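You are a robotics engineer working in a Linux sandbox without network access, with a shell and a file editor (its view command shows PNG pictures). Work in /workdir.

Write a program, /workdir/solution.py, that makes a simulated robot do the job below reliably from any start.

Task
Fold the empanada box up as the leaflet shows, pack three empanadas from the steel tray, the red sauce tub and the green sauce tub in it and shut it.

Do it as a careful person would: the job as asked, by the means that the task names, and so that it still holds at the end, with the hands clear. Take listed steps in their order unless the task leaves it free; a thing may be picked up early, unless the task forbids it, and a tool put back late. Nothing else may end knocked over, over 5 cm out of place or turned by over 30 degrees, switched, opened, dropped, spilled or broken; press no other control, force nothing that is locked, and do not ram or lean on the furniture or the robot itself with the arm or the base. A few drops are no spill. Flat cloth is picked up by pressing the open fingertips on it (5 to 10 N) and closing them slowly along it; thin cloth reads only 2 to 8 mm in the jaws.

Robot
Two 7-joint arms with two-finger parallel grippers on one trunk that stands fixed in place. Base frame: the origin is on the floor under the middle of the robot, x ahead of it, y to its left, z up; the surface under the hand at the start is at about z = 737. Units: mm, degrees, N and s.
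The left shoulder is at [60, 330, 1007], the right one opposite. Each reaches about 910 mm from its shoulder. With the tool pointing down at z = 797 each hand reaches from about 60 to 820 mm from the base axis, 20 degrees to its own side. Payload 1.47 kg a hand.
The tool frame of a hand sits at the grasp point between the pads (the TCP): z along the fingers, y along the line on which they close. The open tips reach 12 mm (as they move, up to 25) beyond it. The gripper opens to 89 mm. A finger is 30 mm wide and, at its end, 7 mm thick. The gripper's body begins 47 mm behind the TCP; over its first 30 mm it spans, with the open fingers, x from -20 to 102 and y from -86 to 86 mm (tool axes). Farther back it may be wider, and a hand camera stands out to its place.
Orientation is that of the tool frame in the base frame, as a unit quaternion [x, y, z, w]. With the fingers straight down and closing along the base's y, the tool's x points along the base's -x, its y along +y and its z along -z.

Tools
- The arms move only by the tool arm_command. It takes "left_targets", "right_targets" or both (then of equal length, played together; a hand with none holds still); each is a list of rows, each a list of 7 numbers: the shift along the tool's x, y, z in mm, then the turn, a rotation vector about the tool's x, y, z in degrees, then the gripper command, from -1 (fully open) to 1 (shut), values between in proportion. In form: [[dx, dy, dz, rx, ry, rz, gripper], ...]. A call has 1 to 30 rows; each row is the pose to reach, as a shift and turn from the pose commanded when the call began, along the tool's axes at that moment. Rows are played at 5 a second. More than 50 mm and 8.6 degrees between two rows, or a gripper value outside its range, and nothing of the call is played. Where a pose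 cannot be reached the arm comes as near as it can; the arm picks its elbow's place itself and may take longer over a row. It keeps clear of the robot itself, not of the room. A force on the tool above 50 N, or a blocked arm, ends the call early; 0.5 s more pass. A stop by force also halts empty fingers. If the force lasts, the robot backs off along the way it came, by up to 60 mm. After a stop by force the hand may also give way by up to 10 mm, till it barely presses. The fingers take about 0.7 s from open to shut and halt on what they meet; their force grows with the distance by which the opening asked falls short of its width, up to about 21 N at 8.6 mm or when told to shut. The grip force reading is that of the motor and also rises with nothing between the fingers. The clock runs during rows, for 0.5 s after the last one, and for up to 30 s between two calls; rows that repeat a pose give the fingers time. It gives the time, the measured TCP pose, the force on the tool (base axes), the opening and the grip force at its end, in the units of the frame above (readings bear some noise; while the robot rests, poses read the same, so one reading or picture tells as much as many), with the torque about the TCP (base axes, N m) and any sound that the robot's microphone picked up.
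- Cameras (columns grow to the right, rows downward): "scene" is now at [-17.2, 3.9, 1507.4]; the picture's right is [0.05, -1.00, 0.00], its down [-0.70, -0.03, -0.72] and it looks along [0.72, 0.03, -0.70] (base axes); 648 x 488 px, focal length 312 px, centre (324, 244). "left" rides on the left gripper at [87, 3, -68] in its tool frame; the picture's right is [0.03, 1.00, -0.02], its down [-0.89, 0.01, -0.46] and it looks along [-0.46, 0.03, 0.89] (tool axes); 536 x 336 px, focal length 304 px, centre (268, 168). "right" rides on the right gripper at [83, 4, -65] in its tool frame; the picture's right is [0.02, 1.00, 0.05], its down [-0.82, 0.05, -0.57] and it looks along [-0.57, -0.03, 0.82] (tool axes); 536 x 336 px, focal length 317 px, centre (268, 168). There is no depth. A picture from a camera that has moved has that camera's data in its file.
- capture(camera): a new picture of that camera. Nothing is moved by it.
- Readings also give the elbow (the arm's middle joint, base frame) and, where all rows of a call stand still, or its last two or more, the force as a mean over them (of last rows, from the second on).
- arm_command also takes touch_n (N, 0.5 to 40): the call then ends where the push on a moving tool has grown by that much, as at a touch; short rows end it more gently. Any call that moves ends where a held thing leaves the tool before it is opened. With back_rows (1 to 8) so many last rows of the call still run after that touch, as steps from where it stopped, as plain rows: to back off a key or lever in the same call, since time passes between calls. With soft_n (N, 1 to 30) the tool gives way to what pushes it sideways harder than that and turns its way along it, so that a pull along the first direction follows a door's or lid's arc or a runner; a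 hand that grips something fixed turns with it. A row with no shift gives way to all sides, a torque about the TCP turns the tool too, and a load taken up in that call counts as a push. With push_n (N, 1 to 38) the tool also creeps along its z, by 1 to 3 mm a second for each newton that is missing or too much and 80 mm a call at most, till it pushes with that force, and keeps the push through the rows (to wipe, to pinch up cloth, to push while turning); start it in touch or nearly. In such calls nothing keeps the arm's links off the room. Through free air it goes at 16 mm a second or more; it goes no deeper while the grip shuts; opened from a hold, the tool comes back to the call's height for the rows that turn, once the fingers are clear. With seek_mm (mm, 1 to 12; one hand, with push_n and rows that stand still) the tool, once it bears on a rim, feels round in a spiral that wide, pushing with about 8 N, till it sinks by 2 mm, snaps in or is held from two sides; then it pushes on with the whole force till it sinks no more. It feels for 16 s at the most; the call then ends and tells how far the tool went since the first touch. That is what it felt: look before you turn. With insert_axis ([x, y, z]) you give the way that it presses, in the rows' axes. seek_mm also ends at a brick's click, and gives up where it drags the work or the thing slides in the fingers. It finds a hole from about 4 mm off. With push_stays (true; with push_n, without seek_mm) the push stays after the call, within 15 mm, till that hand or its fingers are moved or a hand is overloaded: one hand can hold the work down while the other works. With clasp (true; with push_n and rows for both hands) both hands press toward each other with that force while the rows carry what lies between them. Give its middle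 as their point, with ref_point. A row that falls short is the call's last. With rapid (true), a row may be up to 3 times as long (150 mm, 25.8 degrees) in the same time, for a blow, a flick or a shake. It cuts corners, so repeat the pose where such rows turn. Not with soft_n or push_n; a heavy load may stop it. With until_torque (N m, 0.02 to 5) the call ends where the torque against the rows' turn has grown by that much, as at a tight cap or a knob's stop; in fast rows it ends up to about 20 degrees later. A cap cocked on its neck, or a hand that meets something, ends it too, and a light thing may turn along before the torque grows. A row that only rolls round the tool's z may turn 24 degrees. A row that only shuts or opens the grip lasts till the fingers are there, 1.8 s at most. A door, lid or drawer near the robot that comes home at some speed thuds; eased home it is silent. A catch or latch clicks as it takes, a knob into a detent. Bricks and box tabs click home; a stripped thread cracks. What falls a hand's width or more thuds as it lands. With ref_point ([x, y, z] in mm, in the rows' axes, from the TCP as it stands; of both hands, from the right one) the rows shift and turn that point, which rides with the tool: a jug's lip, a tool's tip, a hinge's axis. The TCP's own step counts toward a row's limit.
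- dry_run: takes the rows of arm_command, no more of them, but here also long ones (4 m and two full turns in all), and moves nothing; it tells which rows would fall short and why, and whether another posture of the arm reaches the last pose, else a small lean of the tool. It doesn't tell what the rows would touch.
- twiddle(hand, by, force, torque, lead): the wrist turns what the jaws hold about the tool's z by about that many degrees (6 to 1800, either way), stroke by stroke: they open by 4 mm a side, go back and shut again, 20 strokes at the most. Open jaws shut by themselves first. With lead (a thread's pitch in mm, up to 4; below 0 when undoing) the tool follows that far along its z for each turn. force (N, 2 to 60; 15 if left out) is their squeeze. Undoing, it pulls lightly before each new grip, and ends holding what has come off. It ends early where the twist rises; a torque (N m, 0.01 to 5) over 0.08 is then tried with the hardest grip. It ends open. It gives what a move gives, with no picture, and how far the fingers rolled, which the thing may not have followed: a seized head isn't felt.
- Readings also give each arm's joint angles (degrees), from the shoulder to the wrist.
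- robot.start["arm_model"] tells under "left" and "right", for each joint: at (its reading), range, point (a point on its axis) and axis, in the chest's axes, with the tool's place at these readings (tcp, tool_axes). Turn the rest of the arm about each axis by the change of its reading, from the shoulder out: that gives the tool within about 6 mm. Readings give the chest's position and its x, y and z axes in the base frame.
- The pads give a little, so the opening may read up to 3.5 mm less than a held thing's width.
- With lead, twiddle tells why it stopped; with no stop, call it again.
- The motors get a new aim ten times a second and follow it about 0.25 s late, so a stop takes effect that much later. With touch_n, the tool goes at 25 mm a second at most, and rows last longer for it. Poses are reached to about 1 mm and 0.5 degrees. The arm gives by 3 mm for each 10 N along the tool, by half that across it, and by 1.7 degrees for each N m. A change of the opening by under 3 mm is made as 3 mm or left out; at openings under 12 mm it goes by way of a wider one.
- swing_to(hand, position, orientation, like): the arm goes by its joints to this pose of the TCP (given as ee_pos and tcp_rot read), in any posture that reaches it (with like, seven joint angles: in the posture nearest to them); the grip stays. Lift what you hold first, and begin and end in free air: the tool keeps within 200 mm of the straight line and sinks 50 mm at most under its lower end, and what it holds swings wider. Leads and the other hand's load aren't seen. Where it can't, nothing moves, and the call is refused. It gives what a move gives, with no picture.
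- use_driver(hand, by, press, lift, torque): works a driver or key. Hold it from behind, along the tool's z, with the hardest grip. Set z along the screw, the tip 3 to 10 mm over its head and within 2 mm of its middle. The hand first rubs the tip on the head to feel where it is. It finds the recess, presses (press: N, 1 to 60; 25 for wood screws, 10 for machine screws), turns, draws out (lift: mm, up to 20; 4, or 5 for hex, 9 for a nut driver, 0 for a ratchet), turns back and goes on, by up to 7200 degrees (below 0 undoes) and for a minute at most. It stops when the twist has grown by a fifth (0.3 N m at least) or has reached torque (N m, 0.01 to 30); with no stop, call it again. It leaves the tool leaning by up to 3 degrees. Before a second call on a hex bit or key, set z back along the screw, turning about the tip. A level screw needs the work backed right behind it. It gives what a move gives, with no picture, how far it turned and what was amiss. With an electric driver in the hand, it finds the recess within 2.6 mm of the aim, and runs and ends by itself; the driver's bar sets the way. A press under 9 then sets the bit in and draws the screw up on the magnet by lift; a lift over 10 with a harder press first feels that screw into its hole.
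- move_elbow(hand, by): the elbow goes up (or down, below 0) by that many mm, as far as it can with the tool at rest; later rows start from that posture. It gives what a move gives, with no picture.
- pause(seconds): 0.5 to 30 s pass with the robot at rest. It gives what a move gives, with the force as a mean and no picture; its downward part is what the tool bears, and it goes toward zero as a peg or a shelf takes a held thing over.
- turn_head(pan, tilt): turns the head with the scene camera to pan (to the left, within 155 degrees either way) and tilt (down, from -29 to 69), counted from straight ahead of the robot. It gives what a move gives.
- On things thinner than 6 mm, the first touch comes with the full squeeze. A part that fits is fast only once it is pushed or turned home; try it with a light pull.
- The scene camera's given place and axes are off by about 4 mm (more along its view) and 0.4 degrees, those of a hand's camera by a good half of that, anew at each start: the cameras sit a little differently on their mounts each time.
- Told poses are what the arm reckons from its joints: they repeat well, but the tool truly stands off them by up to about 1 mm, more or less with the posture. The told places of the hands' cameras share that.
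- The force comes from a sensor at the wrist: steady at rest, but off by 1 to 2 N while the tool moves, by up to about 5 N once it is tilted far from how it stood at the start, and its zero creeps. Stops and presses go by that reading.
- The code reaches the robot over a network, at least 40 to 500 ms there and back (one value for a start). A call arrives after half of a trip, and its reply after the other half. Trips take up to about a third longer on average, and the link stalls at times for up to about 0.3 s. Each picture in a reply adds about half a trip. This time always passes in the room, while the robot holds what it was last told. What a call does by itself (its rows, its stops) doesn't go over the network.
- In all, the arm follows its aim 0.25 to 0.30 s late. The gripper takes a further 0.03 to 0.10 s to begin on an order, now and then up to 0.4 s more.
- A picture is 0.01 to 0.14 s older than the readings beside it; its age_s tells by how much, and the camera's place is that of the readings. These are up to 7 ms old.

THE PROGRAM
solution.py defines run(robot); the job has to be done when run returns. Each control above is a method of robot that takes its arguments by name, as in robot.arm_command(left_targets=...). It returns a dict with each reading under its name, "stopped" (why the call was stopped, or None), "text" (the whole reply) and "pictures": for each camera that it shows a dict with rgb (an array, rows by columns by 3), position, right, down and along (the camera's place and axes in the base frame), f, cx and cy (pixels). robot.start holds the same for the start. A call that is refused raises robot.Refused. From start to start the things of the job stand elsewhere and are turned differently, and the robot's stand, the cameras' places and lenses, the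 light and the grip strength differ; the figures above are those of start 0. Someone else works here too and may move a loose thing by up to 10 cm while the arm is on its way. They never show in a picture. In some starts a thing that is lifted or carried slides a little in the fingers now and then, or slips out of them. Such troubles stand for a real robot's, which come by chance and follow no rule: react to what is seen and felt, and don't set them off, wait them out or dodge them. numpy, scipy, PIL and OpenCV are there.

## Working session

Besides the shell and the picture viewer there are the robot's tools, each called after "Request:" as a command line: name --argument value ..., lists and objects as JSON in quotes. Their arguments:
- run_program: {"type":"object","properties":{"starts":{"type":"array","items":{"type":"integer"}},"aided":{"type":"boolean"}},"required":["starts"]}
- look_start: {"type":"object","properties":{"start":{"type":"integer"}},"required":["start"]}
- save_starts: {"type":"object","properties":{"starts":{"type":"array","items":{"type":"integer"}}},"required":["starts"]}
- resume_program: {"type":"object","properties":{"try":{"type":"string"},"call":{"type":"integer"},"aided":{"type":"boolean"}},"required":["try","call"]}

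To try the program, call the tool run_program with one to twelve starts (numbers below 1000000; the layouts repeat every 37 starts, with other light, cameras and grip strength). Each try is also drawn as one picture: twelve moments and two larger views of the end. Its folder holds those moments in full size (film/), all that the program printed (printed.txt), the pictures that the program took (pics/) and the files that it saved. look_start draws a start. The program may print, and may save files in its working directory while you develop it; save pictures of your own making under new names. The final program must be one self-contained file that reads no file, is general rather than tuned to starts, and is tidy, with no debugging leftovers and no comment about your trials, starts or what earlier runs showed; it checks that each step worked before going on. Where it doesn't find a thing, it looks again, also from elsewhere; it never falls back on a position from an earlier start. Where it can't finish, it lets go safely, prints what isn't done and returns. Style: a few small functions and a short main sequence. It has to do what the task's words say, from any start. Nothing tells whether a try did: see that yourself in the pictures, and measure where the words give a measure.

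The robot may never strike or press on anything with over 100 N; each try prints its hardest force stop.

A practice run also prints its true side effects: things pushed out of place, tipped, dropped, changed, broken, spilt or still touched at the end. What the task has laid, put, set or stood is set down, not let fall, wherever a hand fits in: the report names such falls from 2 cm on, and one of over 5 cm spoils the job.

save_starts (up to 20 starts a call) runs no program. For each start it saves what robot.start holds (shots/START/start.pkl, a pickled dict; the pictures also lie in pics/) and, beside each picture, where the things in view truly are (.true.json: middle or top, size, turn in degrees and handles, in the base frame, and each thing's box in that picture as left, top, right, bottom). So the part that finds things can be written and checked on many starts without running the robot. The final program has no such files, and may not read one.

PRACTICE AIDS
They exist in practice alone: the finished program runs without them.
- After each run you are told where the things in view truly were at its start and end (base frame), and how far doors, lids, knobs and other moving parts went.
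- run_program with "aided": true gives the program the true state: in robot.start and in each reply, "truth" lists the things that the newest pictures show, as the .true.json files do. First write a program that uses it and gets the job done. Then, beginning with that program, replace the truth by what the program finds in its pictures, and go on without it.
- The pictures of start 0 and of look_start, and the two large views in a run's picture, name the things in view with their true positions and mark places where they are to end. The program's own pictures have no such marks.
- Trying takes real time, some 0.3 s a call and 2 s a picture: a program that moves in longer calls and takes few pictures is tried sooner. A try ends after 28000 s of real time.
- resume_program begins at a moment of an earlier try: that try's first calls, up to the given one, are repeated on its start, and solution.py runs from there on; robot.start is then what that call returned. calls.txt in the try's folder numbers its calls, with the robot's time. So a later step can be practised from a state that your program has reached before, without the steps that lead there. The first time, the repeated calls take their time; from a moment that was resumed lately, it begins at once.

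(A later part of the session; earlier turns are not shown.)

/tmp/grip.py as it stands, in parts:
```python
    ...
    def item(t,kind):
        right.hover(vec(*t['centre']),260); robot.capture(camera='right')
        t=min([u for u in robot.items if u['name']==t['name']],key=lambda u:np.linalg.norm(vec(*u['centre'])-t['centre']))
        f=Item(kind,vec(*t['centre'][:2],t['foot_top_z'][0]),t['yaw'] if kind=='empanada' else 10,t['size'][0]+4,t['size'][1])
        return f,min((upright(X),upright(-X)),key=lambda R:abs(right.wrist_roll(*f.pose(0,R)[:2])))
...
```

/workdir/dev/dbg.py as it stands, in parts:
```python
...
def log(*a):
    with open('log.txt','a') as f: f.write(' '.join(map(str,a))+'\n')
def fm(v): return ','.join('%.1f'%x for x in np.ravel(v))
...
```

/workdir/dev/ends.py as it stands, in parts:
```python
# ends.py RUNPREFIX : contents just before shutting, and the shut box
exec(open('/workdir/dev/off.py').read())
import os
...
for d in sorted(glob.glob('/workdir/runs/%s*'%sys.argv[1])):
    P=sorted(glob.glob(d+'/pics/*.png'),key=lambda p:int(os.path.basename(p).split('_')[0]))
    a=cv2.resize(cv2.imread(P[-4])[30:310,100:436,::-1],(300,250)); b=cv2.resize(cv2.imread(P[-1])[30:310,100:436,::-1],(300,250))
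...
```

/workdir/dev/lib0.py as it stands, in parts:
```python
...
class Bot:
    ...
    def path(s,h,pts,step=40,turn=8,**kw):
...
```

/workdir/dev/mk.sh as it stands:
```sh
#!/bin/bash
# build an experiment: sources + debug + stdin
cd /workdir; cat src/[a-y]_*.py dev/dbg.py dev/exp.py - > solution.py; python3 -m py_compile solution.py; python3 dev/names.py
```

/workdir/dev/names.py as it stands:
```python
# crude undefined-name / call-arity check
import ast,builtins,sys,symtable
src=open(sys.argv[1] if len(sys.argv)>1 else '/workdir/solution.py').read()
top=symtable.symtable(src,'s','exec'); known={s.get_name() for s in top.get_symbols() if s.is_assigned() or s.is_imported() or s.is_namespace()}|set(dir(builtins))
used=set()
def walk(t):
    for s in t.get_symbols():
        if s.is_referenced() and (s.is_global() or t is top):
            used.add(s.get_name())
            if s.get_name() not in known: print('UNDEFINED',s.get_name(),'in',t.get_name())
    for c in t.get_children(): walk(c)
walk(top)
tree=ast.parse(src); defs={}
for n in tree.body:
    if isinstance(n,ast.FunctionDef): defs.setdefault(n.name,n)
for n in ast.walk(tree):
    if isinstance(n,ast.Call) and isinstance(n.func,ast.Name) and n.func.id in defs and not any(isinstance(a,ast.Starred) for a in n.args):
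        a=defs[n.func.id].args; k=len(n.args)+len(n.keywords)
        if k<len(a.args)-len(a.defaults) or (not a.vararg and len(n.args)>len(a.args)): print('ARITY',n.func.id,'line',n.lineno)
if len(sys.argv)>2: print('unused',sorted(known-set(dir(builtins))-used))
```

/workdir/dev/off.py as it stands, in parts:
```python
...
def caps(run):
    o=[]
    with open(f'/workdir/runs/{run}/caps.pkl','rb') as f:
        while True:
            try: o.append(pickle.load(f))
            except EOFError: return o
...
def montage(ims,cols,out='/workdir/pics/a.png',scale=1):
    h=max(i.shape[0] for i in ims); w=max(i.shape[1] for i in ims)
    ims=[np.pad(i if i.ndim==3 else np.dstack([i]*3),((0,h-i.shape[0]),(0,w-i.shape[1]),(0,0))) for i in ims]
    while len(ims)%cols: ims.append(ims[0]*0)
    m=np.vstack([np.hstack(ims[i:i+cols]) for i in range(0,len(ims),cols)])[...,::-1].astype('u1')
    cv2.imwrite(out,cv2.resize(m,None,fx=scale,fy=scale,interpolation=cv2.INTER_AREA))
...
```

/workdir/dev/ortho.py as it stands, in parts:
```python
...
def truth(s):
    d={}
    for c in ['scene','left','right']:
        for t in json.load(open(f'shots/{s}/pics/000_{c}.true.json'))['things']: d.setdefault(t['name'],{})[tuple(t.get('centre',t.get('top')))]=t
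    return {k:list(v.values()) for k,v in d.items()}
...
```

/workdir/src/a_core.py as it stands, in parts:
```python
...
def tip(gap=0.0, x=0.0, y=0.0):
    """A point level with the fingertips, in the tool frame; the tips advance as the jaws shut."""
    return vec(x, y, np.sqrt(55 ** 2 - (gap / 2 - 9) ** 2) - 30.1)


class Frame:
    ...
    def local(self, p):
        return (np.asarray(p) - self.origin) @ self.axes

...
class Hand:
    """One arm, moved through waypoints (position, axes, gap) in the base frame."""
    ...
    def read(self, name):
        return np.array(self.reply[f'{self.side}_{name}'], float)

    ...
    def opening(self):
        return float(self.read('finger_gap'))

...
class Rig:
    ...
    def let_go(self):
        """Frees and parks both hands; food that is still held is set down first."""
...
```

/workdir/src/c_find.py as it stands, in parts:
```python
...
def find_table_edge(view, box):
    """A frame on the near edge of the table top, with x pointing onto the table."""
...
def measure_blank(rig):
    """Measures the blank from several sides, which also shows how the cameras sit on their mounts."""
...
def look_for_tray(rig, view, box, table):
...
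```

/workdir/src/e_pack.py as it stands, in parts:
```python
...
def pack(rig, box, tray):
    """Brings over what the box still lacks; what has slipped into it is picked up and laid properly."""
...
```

View /workdir/pics/a.png

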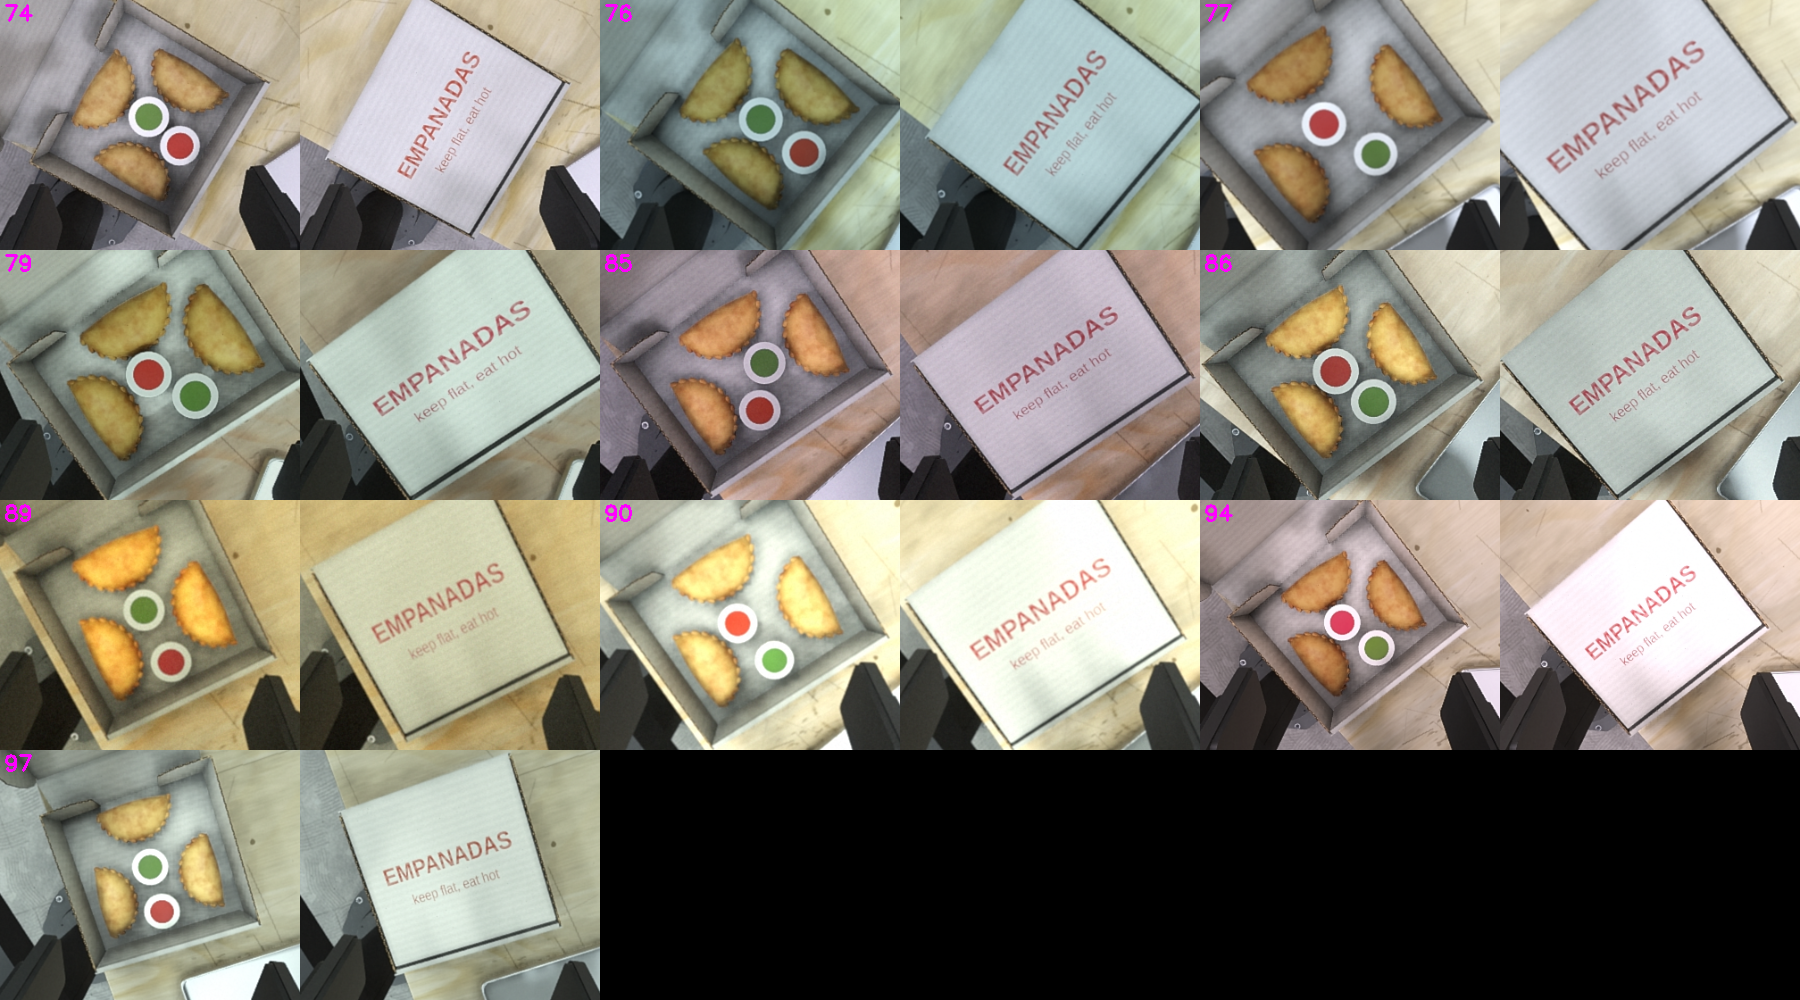

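```bash
cd /workdir && cat > dev/seq.py <<'E'
# seq.py RUN... : the hand's pictures of the box and close looks while packing
exec(open('/workdir/dev/off.py').read())
import os
ims=[]; cols=9
for run in sys.argv[1:]:
    P=sorted(glob.glob('/workdir/runs/'+run+'/pics/*.png'),key=lambda p:int(os.path.basename(p).split('_')[0]))
    K=[k for k in range(len(P)-3) if 'scene' in P[k] and not any('scene' in p for p in P[k+1:k+4]) and k>20]
    for j in (1,3):
        row=[]
        for k in K[:cols]:
            a=cv2.resize(cv2.imread(P[k+j])[:,70:466,::-1],(210,178)); cv2.putText(a,os.path.basename(P[k+j]).split('_')[0],(4,16),0,.5,(255,0,255),2); row.append(a)
        ims+=row+[row[0]*0]*(cols-len(row))
montage(ims,cols)
E
python3 dev/seq.py 087_start76 087_start77 087_start94
```

```text
(no output)
```

View /workdir/pics/a.png

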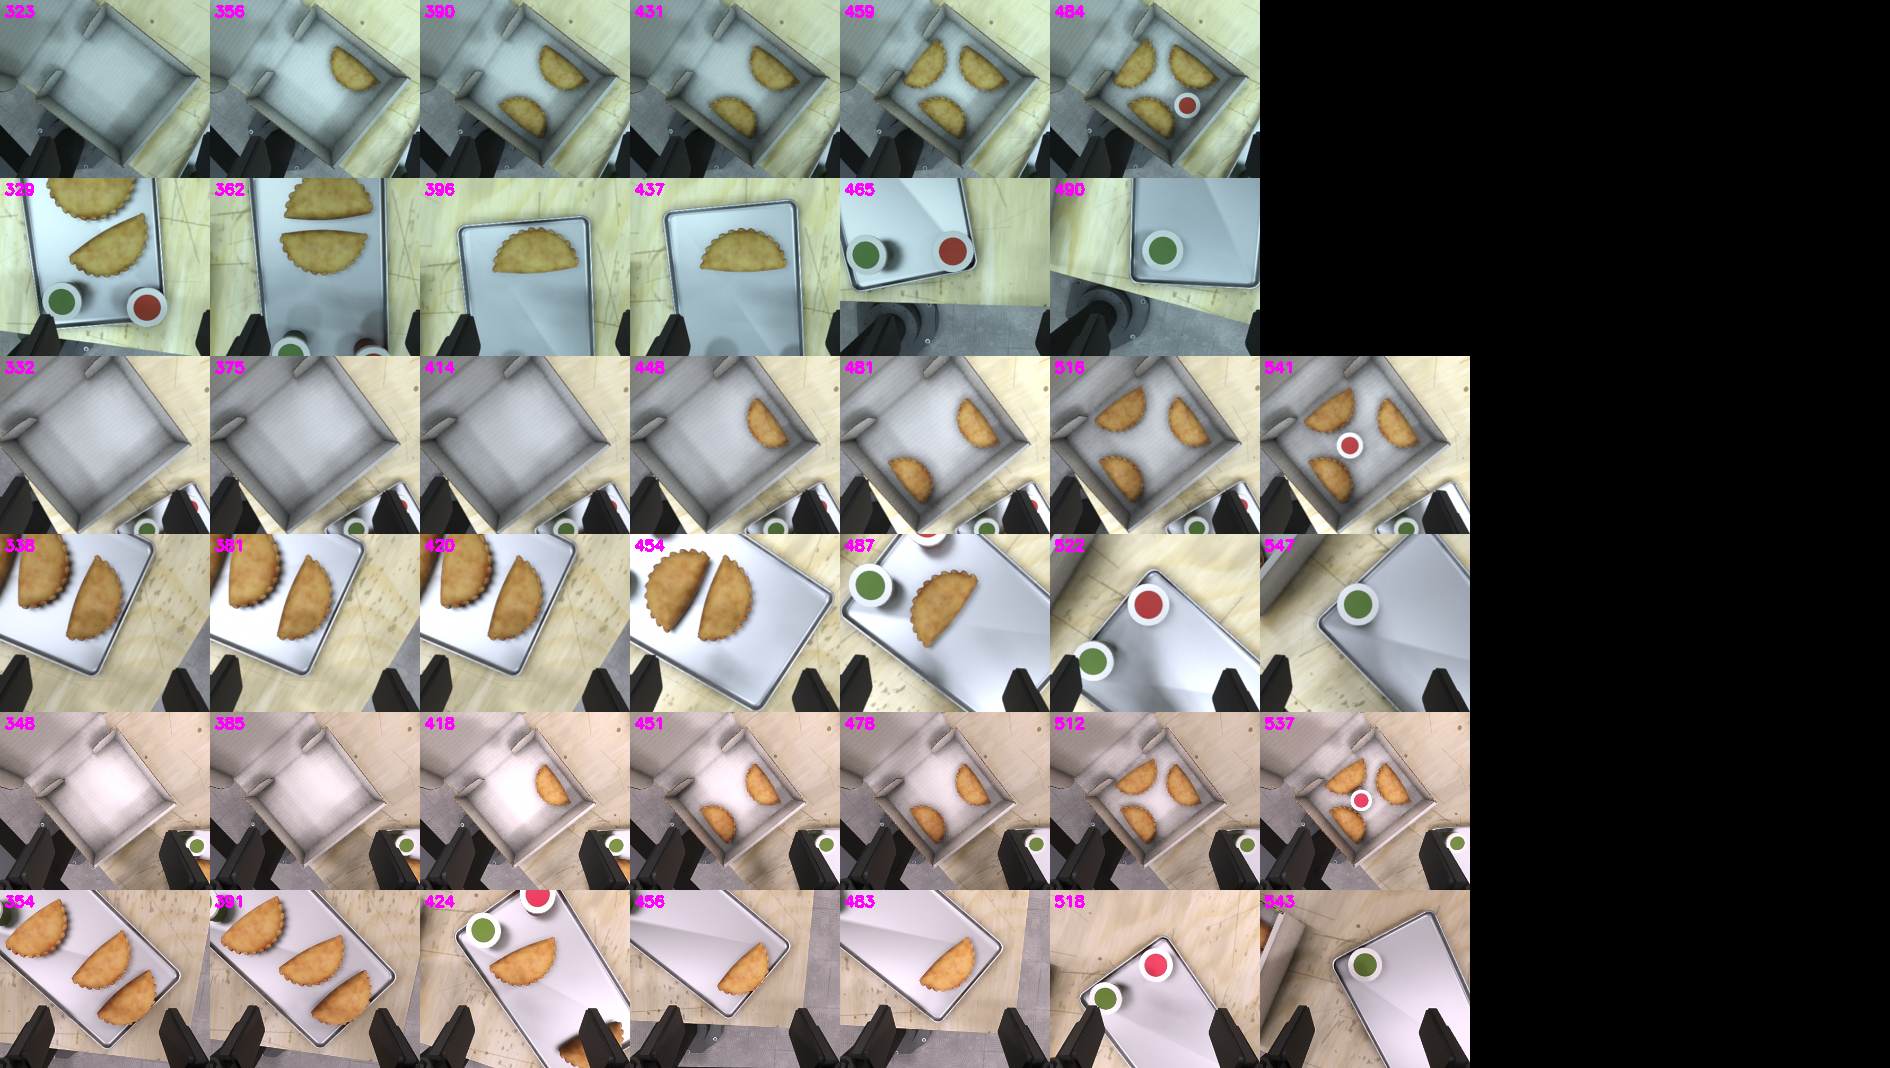

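```bash
cd /workdir && for r in 76 77 94; do echo $r; awk '$1>280 && $1<400 {printf "%s:%s%s ", $1, substr($4,1,1), ($4=="arm_command"? sprintf("%.1f",$2-t):""); } {t=$2}' runs/087_start$r/calls.txt | cut -c1-1300; echo; done; sed -n '/^def main/,$p' runs/085_start18/solution.py | cut -c1-200 | grep -v pickle.loads; cat runs/085_start18/log.txt | cut -c1-200 | head -20
```

```text
76
281:a1.3 282:a0.8 283:c 284:a3.1 285:a1.6 286:c 287:a1.8 288:a0.8 289:c 290:a4.1 291:a1.0 292:a2.2 293:a1.8 294:a1.0 295:a1.0 296:a1.0 297:a0.9 298:a1.6 299:a0.8 300:a1.0 301:a1.8 302:a1.4 303:a2.6 304:a0.8 305:a4.5 306:a2.5 307:a1.2 308:a1.6 309:a2.6 310:a0.8 311:c 312:c 313:a1.3 314:a0.8 315:c 316:a2.4 317:a0.8 318:c 319:a1.8 320:a0.8 321:c 322:a3.3 323:a1.0 324:a2.2 325:a1.2 326:a1.2 327:a1.0 328:a1.2 329:a1.0 330:a1.6 331:a0.8 332:a1.0 333:a1.9 334:a1.4 335:a4.6 336:a1.6 337:a0.8 338:a4.6 339:a2.6 340:a1.0 341:a1.6 342:a2.8 343:a0.8 344:c 345:c 346:a1.3 347:a0.8 348:c 349:a2.4 350:a0.8 351:c 352:a2.1 353:a0.8 354:c 355:a3.3 356:a1.0 357:a2.8 358:a1.4 359:a1.2 360:a1.0 361:a1.2 362:a1.0 363:a1.5 364:a0.7 365:a1.0 366:a2.0 367:a1.3 368:a0.8 369:a1.4 370:a1.3 371:a1.2 372:a1.5 373:a1.0 374:a1.6 375:a0.9 376:a0.8 377:a1.0 378:s 379:a4.6 380:a1.2 381:s 382:a5.2 383:a1.6 384:c 385:c 386:a1.3 387:a0.8 388:c 389:a2.5 390:a0.8 391:c 392:a1.7 393:a0.8 394:c 395:a3.3 396:a1.0 397:a2.8 398:a1.2 399:a1.6 

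77
281:s 282:a4.6 283:s 284:a5.3 285:a1.7 286:c 287:c 288:a1.5 289:a1.0 290:c 291:a3.6 292:a1.7 293:c 294:a2.1 295:a0.9 296:c 297:a2.7 298:a1.9 299:a2.9 300:a1.2 301:a1.1 302:a1.1 303:a1.5 304:a1.2 305:a1.2 306:a0.9 307:a1.1 308:a1.3 309:a1.5 310:a1.7 311:a0.9 312:a1.0 313:a1.8 314:a0.9 315:a1.5 316:a1.4 317:a1.0 318:a1.2 319:a1.9 320:a1.7 321:a1.0 322:a1.1 323:s 324:a4.0 325:s 326:a4.5 327:a0.9 328:c 329:c 330:a1.5 331:a1.0 332:c 333:a2.9 334:a1.0 335:c 336:a2.8 337:a0.9 338:c 339:a2.1 340:a1.1 341:a2.9 342:a1.2 343:a1.1 344:a1.1 345:a1.5 346:a1.2 347:a1.1 348:a0.9 349:a1.2 350:a1.3 351:a1.5 352:a1.3 353:a0.9 354:a1.4 355:a1.1 356:a1.2 357:a1.7 358:a0.9 359:a1.0 360:a1.1 361:s 362:a3.4 363:s 364:a4.5 365:a1.0 366:c 367:c 368:a1.6 369:a0.9 370:c 371:a2.7 372:a1.7 373:c 374:a2.8 375:a0.9 376:c 377:a2.7 378:a1.1 379:a3.0 380:a1.1 381:a1.1 382:a1.2 383:a1.1 384:a1.1 385:a1.7 386:a0.9 387:a1.2 388:a1.3 389:a1.5 390:a4.2 391:a1.7 392:a4.7 393:a2.4 394:a1.1 395:a1.7 396:a4.9 397:a0.9 398:a1.0 399:c 

94
281:p 282:a3.2 283:a1.5 284:a1.8 285:a2.4 286:a1.0 287:c 288:c 289:a4.6 290:a2.0 291:a1.0 292:a1.0 293:a2.5 294:s 295:a4.9 296:a1.0 297:s 298:a4.1 299:a1.0 300:c 301:c 302:a1.7 303:a1.0 304:c 305:a3.0 306:a0.9 307:c 308:a2.6 309:a0.9 310:c 311:a5.6 312:a2.0 313:a3.0 314:a1.3 315:a1.4 316:a1.2 317:a1.2 318:a1.2 319:a1.7 320:a1.0 321:a1.2 322:a1.2 323:a1.6 324:a1.5 325:a1.2 326:a1.8 327:a1.0 328:a1.0 329:a1.2 330:s 331:a4.7 332:a1.3 333:s 334:a4.4 335:a0.9 336:c 337:c 338:a1.6 339:a1.1 340:c 341:a3.1 342:a1.0 343:c 344:a2.8 345:a1.0 346:c 347:a4.4 348:a1.2 349:a3.0 350:a1.2 351:a1.3 352:a1.1 353:a1.2 354:a1.8 355:a1.6 356:a1.0 357:a1.2 358:a1.4 359:a1.6 360:a3.6 361:a1.8 362:a4.8 363:a2.6 364:a1.1 365:a1.8 366:a2.7 367:a1.0 368:c 369:c 370:a1.8 371:a0.9 372:c 373:a3.2 374:a1.0 375:c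 376:a2.0 377:a1.0 378:c 379:a3.2 380:a1.2 381:a2.4 382:a1.4 383:a1.4 384:a1.1 385:a1.2 386:a1.2 387:a1.7 388:a1.0 389:a1.2 390:a1.3 391:a1.6 392:a4.6 393:a1.0 394:a4.9 395:a2.4 396:a1.3 397:a1.8 398:a2.8 399:a0.9 

def main(robot,rig):
    right=rig.right; right.park(); robot.look()
    def rd(): return right.opening()-right.gap,float(right.read('grip_force'))
    def cmd(*gaps):
        r=rig.ask('arm_command',**right.rows([(right.p,right.R,g) for g in gaps])); right.reply=r; right.gap=gaps[-1]; return rd()
    def wait(): right.reply=rig.ask('pause',seconds=.5); return rd()
    def item(t,kind):
        right.hover(vec(*t['centre']),260); robot.capture(camera='right')
        t=min([u for u in robot.items if u['name']==t['name']],key=lambda u:np.linalg.norm(vec(*u['centre'])-t['centre']))
        f=Item(kind,vec(*t['centre'][:2],t['foot_top_z'][0]),t['yaw'] if kind=='empanada' else 10,t['size'][0]+4,t['size'][1])
        return f,min((upright(X),upright(-X)),key=lambda R:abs(right.wrist_roll(*f.pose(0,R)[:2])))
    E=sorted([t for t in robot.items if t['name']=='empanada'],key=lambda t:t['centre'][1])
    for e,up,under in VARIANTS:
        for _ in range(3):
            f,R=item(E[e],'empanada')
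            try: surround(right,f,R,[30,30]); break
            except Failed: right.shift(50*Z)
        right.shift(up*Z); O=[]; F=[]
        for k in range(16):
            cmd(f.width+7.5); O.append([cmd(f.width-under-(k%2)*.7),wait(),wait(),wait()]); F.append(right.read('wrist_force')[2])
        O=np.array(O); sp=[o for o in O if np.ptp(o[:,1])>4 and o[:,1].max()>8]
        log(e,'up',up,'under',under,'tipz %.1f'%f.local(right.p+right.R@tip(right.opening()))[2],'Fz %.1f'%np.max(F),'err',fm(np.percentile(O[:,-1,0],(0,50,100))),'N',fm(np.percentile(O[:,-1,1],(0,50,
        right.release(10,60)
    right.park()
VARIANTS=((2,3,5),(2,3,7),(1,0,7),(1,0,5),(1,-1,5))
12 #4 look  box(418,229,744)y-23 t0
2 up 3 under 5 tipz 4.0 Fz 2.6 err 1.8,2.1,2.5 N 5.1,6.1,7.6 unsteady 0 spikes 0
2 up 3 under 7 tipz 5.2 Fz 2.5 err 2.7,3.0,3.4 N 7.1,9.4,12.4 unsteady 0 spikes 0
#191 take empanada room 30.0,30.0 tip 0.4,0.4,10.6 row 4 ( -0.6,-0.2,-0.6
1 up 0 under 7 tipz 0.5 Fz 2.7 err 2.3,3.0,3.4 N 7.0,8.8,10.1 unsteady 0 spikes 0
422 #320 r 596.4,-111.4,769.9 F -0.7,-0.4,0.4 g51 row 1 (right hand): the held thing left the tool; the commanded  
452 #345 r 596.6,-110.6,770.5 F -0.6,0.0,0.1 g49 row 1 (right hand): the held thing left the tool; the commanded  
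1 up 0 under 5 tipz 0.4 Fz 2.1 err -1.8,0.3,1.8 N 0.1,1.4,5.3 unsteady 2 spikes 1 1.7,6.4,0.0,14.0,1.7,3.1,-1.8,0.1
516 #397 r 596.3,-110.6,770.6 F 0.5,0.2,1.4 g49 row 1 (right hand): the held thing left the tool; the commanded  
597 #467 r 596.7,-111.0,770.6 F -0.5,0.3,-0.5 g49 row 1 (right hand): the held thing left the tool; the commanded  
1 up -1 under 5 tipz -0.4 Fz 2.0 err 0.3,0.3,1.0 N 0.0,1.1,4.1 unsteady 2 spikes 1 -0.4,13.2,0.3,1.0,0.3,1.6,0.3,1.3
pinches
```

```bash
cd /workdir && cat > dev/packonly.py <<'E'
FOOD=('empanada',)*3
CUR={}
_s2=surround
def surround(h,item,R,room):
    CUR.update(item=item,o='#%d room %s'%(h.robot.n,fm(room))); _s2(h,item,R,room)
_td=Hand.touch_down
def touch_down(h,*a):
    _td(h,*a)
    if a==(12,2.5): CUR['o']+=' touch %.1f F%s'%(CUR['item'].local(h.p+h.R@tip(h.opening()))[2],fm(h.read('wrist_force')@CUR['item'].axes))
Hand.touch_down=touch_down
_q2=squeeze
def squeeze(h,item):
    try: _q2(h,item)
    finally: log(CUR['o'],'tip %.1f under %.1f err %.1f %.1fN'%(item.local(h.p+h.R@tip(h.opening()))[2],item.width-h.gap,h.opening()-h.gap,h.read('grip_force')))
def main(robot,rig):
    box,scene=measure_blank(rig); table=find_table_edge(scene,box); tray=look_for_tray(rig,scene,box,table); robot.ref=box
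    log('floor',round(box.origin[2]+4,1),[t['foot_top_z'][0] for t in robot.items],'tray',fm(tray.local(robot.truth['steel tray']['centre'])) if 'steel tray' in robot.truth else '',robot.truth.get('steel tray',{}).get('size'))
    rig.let_go(); pack(rig,box,tray); rig.let_go()
E
dev/mk.sh < dev/packonly.py
```

```text
(no output)
```

Request:
run_program --starts '[76,77,94,97]' --aided true

```text
start 76: the program ran to its end; ended at 806 s after 539 calls; force stops 0; side effects: none; picture: runs/088_start76/film.png
truly, at the start (base frame, mm): empanada box middle [558.0, 212.0, 731.0], turned 21.0 degrees; empanada middle [563.0, -126.0, 748.0], turned 109.0 degrees; empanada box inside top [558.0, 213.0, 732.0], turned 21.0 degrees; empanada middle [628.0, -108.0, 748.0], turned -67.0 degrees; empanada middle [507.0, -171.0, 748.0], turned 137.0 degrees; sauce tub middle [457.0, -228.0, 750.0], turned -146.0 degrees; sauce tub middle [433.0, -132.0, 750.0], turned 95.0 degrees; steel tray middle [535.0, -134.0, 737.0], turned -67.0 degrees; empanada box left side middle [441.0, 167.0, 731.0], turned to 0.0 degrees (shut 90.0, open 0.0); empanada box left back ear middle [397.0, 282.0, 731.0], turned to 0.0 degrees (shut 90.0, open 0.0); empanada box left front ear middle [485.0, 54.0, 731.0], turned to -0.0 degrees (shut 90.0, open 0.0); empanada box back wall middle [513.0, 329.0, 731.0], turned to -0.0 degrees (shut 90.0, open 0.0); empanada box front wall middle [604.0, 95.0, 731.0], turned to -0.0 degrees (shut 90.0, open 0.0); empanada box inner wall middle [626.0, 36.0, 731.0], turned to -0.0 degrees (shut 90.0, open 0.0); empanada box left lid wing middle [359.0, 405.0, 731.0], turned to 0.0 degrees (shut 90.0, open 0.0); empanada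 box wall top middle [615.0, 65.0, 731.0], turned to -0.0 degrees (shut 90.0, open 0.0)
truly, at the end (base frame, mm): empanada box middle [558.0, 212.0, 731.0], turned 21.0 degrees; empanada middle [614.0, 209.0, 746.0], turned 109.0 degrees; empanada box inside top [558.0, 213.0, 732.0], turned 21.0 degrees; empanada middle [520.0, 170.0, 746.0], turned -72.0 degrees; empanada middle [628.0, -108.0, 748.0], turned -67.0 degrees; sauce tub middle [457.0, -228.0, 750.0], turned -146.0 degrees; sauce tub middle [433.0, -132.0, 750.0], turned 95.0 degrees; empanada box lid flap middle [426.0, 553.0, 731.0], turned to 0.0 degrees (shut 90.0, open 0.0); empanada box lid middle [469.0, 443.0, 731.0], turned to -0.0 degrees (shut 90.0, open 0.0); empanada box left lid wing middle [358.0, 404.0, 731.0], turned to 0.0 degrees (shut 90.0, open 0.0); empanada box right lid wing middle [576.0, 489.0, 731.0], turned to 0.0 degrees (shut 90.0, open 0.0)
truly, parts that move: empanada box left side turns from 90 (shut) to 0 (open) degrees: 0 at the start, 0 to 0 on the way, 0 at the end; empanada box left back ear turns from 90 (shut) to 0 (open) degrees: 0 at the start, 0 to 0 on the way, 0 at the end; empanada box left front ear turns from 90 (shut) to 0 (open) degrees: -0 at the start, -0 to -0 on the way, 0 at the end; empanada box back wall turns from 90 (shut) to 0 (open) degrees: -0 at the start, -0 to -0 on the way, 0 at the end; empanada box front wall turns from 90 (shut) to 0 (open) degrees: -0 at the start, -0 to -0 on the way, 0 at the end; empanada box inner wall turns from 90 (shut) to 0 (open) degrees: -0 at the start, -0 to -0 on the way, -0 at the end; empanada box left lid wing turns from 90 (shut) to 0 (open) degrees: 0 at the start, 0 to 0 on the way, 0 at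 the end; empanada box wall top turns from 90 (shut) to 0 (open) degrees: -0 at the start, -0 to -0 on the way, -0 at the end

start 77: the program ran to its end; ended at 540 s after 392 calls; force stops 0; side effects: none; picture: runs/088_start77/film.png
truly, at the start (base frame, mm): empanada box middle [612.0, 233.0, 735.0], turned -7.0 degrees; empanada middle [523.0, -111.0, 753.0], turned -6.0 degrees; empanada box inside top [612.0, 235.0, 736.0], turned -7.0 degrees; empanada middle [506.0, -247.0, 753.0], turned 175.0 degrees; empanada middle [529.0, -177.0, 753.0], turned -175.0 degrees; sauce tub middle [587.0, -59.0, 753.0], turned -43.0 degrees; sauce tub middle [502.0, -42.0, 753.0], turned 96.0 degrees; steel tray middle [522.0, -155.0, 739.0], turned 172.0 degrees; empanada box left front ear middle [453.0, 125.0, 735.0], turned to -0.0 degrees (shut 90.0, open 0.0); empanada box left side middle [469.0, 252.0, 735.0], turned to 0.0 degrees (shut 90.0, open 0.0); empanada box front wall middle [596.0, 108.0, 735.0], turned to -0.0 degrees (shut 90.0, open 0.0); empanada box inner wall middle [588.0, 47.0, 735.0], turned to -0.0 degrees (shut 90.0, open 0.0); empanada box wall top middle [592.0, 77.0, 735.0], turned to -0.0 degrees (shut 90.0, open 0.0); empanada box left back ear middle [486.0, 376.0, 735.0], turned to 0.0 degrees (shut 90.0, open 0.0); empanada box back wall middle [628.0, 359.0, 735.0], turned to -0.0 degrees (shut 90.0, open 0.0)
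truly, at the end (base frame, mm): empanada box middle [611.0, 234.0, 735.0], turned -7.0 degrees; empanada middle [523.0, -111.0, 753.0], turned -6.0 degrees; empanada box inside top [612.0, 235.0, 736.0], turned -7.0 degrees; empanada middle [506.0, -247.0, 753.0], turned 175.0 degrees; empanada middle [529.0, -177.0, 753.0], turned -175.0 degrees; sauce tub middle [587.0, -59.0, 753.0], turned -43.0 degrees; sauce tub middle [502.0, -42.0, 753.0], turned 96.0 degrees; empanada box left lid wing middle [510.0, 503.0, 735.0], turned to 0.0 degrees (shut 90.0, open 0.0); empanada box left back ear middle [485.0, 376.0, 735.0], turned to 0.0 degrees (shut 90.0, open 0.0)
truly, parts that move: empanada box left front ear turns from 90 (shut) to 0 (open) degrees: -0 at the start, -0 to -0 on the way, 0 at the end; empanada box left side turns from 90 (shut) to 0 (open) degrees: 0 at the start, 0 to 0 on the way, 0 at the end; empanada box front wall turns from 90 (shut) to 0 (open) degrees: -0 at the start, -0 to -0 on the way, 0 at the end; empanada box inner wall turns from 90 (shut) to 0 (open) degrees: -0 at the start, -0 to -0 on the way, -0 at the end; empanada box wall top turns from 90 (shut) to 0 (open) degrees: -0 at the start, -0 to -0 on the way, -0 at the end; empanada box left back ear turns from 90 (shut) to 0 (open) degrees: 0 at the start, 0 to 0 on the way, 0 at the end; empanada box back wall turns from 90 (shut) to 0 (open) degrees: -0 at the start, -0 to -0 on the way, -0 at the end; empanada box left lid wing turns from 90 (shut) to 0 (open) degrees: 0 at the start, 0 to 0 on the way, 0 at the end

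start 94: the program ran to its end; ended at 365 s after 214 calls; force stops 0; side effects: none; picture: runs/088_start94/film.png
truly, at the start (base frame, mm): empanada box middle [483.0, 111.0, 734.0], turned 28.0 degrees; empanada middle [479.0, -207.0, 753.0], turned 131.0 degrees; empanada box inside top [482.0, 112.0, 735.0], turned 28.0 degrees; empanada middle [440.0, -304.0, 753.0], turned 137.0 degrees; empanada middle [386.0, -347.0, 752.0], turned 135.0 degrees; sauce tub middle [571.0, -194.0, 753.0], turned -35.0 degrees; sauce tub middle [507.0, -139.0, 753.0], turned 149.0 degrees; empanada box back wall middle [426.0, 219.0, 734.0], turned to 0.0 degrees (shut 90.0, open 0.0); empanada box left side middle [366.0, 49.0, 734.0], turned to 0.0 degrees (shut 90.0, open 0.0); steel tray middle [462.0, -255.0, 740.0], turned 141.0 degrees; empanada box left back ear middle [310.0, 157.0, 734.0], turned to 0.0 degrees (shut 90.0, open 0.0); empanada box front wall middle [540.0, 2.0, 734.0], turned to -0.0 degrees (shut 90.0, open 0.0); empanada box right side middle [600.0, 172.0, 734.0], turned to -0.0 degrees (shut 90.0, open 0.0); empanada box left front ear middle [423.0, -57.0, 734.0], turned to 0.0 degrees (shut 90.0, open 0.0); empanada box wall top middle [554.0, -25.0, 734.0], turned to -0.0 degrees (shut 90.0, open 0.0); empanada box right back ear middle [543.0, 279.0, 734.0], turned to 0.0 degrees (shut 90.0, open 0.0)
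truly, at the end (base frame, mm): empanada box middle [482.0, 110.0, 734.0], turned 28.0 degrees; empanada middle [546.0, 121.0, 750.0], turned 114.0 degrees; empanada box inside top [482.0, 112.0, 735.0], turned 28.0 degrees; empanada middle [444.0, 61.0, 750.0], turned -65.0 degrees; empanada middle [456.0, 157.0, 750.0], turned -157.0 degrees; sauce tub middle [572.0, -192.0, 753.0], turned -35.0 degrees; sauce tub middle [509.0, -137.0, 753.0], turned 149.0 degrees; empanada box lid flap middle [316.0, 425.0, 734.0], turned to 0.0 degrees (shut 90.0, open 0.0); empanada box right lid wing middle [476.0, 384.0, 734.0], turned to 0.0 degrees (shut 90.0, open 0.0)
truly, parts that move: empanada box back wall turns from 90 (shut) to 0 (open) degrees: 0 at the start, 0 to 0 on the way, 0 at the end; empanada box left side turns from 90 (shut) to 0 (open) degrees: 0 at the start, 0 to 0.1 on the way, 0.1 at the end; empanada box left back ear turns from 90 (shut) to 0 (open) degrees: 0 at the start, 0 to 0 on the way, 0 at the end; empanada box front wall turns from 90 (shut) to 0 (open) degrees: -0 at the start, -0 to -0 on the way, 0 at the end; empanada box right side turns from 90 (shut) to 0 (open) degrees: -0 at the start, -0 to -0 on the way, -0 at the end; empanada box left front ear turns from 90 (shut) to 0 (open) degrees: 0 at the start, 0 to 0 on the way, 0 at the end; empanada box wall top turns from 90 (shut) to 0 (open) degrees: -0 at the start, -0.1 to -0 on the way, -0 at the end; empanada box right back ear turns from 90 (shut) to 0 (open) degrees: 0 at the start, 0 to 0 on the way, 0 at the end

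start 97: the program ran to its end; ended at 235 s after 148 calls; force stops 0; side effects: none; picture: runs/088_start97/film.png
truly, at the start (base frame, mm): empanada box middle [528.0, 209.0, 739.0], turned -33.0 degrees; empanada middle [509.0, -93.0, 756.0], turned 83.0 degrees; empanada box inside top [529.0, 210.0, 740.0], turned -33.0 degrees; empanada middle [438.0, -124.0, 756.0], turned -113.0 degrees; empanada middle [570.0, -132.0, 756.0], turned 82.0 degrees; sauce tub middle [389.0, -34.0, 756.0], turned -115.0 degrees; sauce tub middle [357.0, -127.0, 756.0], turned 52.0 degrees; steel tray middle [476.0, -109.0, 744.0], turned -101.0 degrees; empanada box left front ear middle [354.0, 176.0, 739.0], turned to -0.0 degrees (shut 90.0, open 0.0); empanada box front wall middle [459.0, 104.0, 739.0], turned to -0.0 degrees (shut 90.0, open 0.0); empanada box left side middle [421.0, 280.0, 739.0], turned to 0.0 degrees (shut 90.0, open 0.0); empanada box wall top middle [442.0, 79.0, 739.0], turned to -0.0 degrees (shut 90.0, open 0.0); empanada box inner wall middle [426.0, 55.0, 739.0], turned to -0.0 degrees (shut 90.0, open 0.0); empanada box left back ear middle [491.0, 384.0, 739.0], turned to 0.0 degrees (shut 90.0, open 0.0); empanada box right front ear middle [566.0, 36.0, 739.0], turned to -0.0 degrees (shut 90.0, open 0.0); empanada box back wall middle [597.0, 315.0, 739.0], turned to -0.0 degrees (shut 90.0, open 0.0)
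truly, at the end (base frame, mm): empanada box middle [529.0, 209.0, 739.0], turned -34.0 degrees; empanada middle [558.0, 153.0, 754.0], turned 54.0 degrees; empanada box inside top [529.0, 210.0, 740.0], turned -34.0 degrees; empanada middle [462.0, 215.0, 754.0], turned -127.0 degrees; empanada middle [561.0, 260.0, 754.0], turned 144.0 degrees; sauce tub middle [389.0, -34.0, 756.0], turned -115.0 degrees; sauce tub middle [357.0, -127.0, 756.0], turned 52.0 degrees; empanada box left lid wing middle [569.0, 485.0, 739.0], turned to 0.0 degrees (shut 90.0, open 0.0); empanada box left back ear middle [492.0, 384.0, 739.0], turned to 0.0 degrees (shut 90.0, open 0.0)
truly, parts that move: empanada box left front ear turns from 90 (shut) to 0 (open) degrees: -0 at the start, -0 to -0 on the way, 0 at the end; empanada box front wall turns from 90 (shut) to 0 (open) degrees: -0 at the start, -0 to -0 on the way, 0 at the end; empanada box left side turns from 90 (shut) to 0 (open) degrees: 0 at the start, 0 to 0 on the way, 0 at the end; empanada box wall top turns from 90 (shut) to 0 (open) degrees: -0 at the start, -0 to -0 on the way, -0 at the end; empanada box inner wall turns from 90 (shut) to 0 (open) degrees: -0 at the start, -0 to -0 on the way, -0 at the end; empanada box left back ear turns from 90 (shut) to 0 (open) degrees: 0 at the start, 0 to 0 on the way, 0 at the end; empanada box right front ear turns from 90 (shut) to 0 (open) degrees: -0 at the start, -0 to -0 on the way, 0 at the end; empanada box back wall turns from 90 (shut) to 0 (open) degrees: -0 at the start, -0 to -0 on the way, 0 at the end
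```

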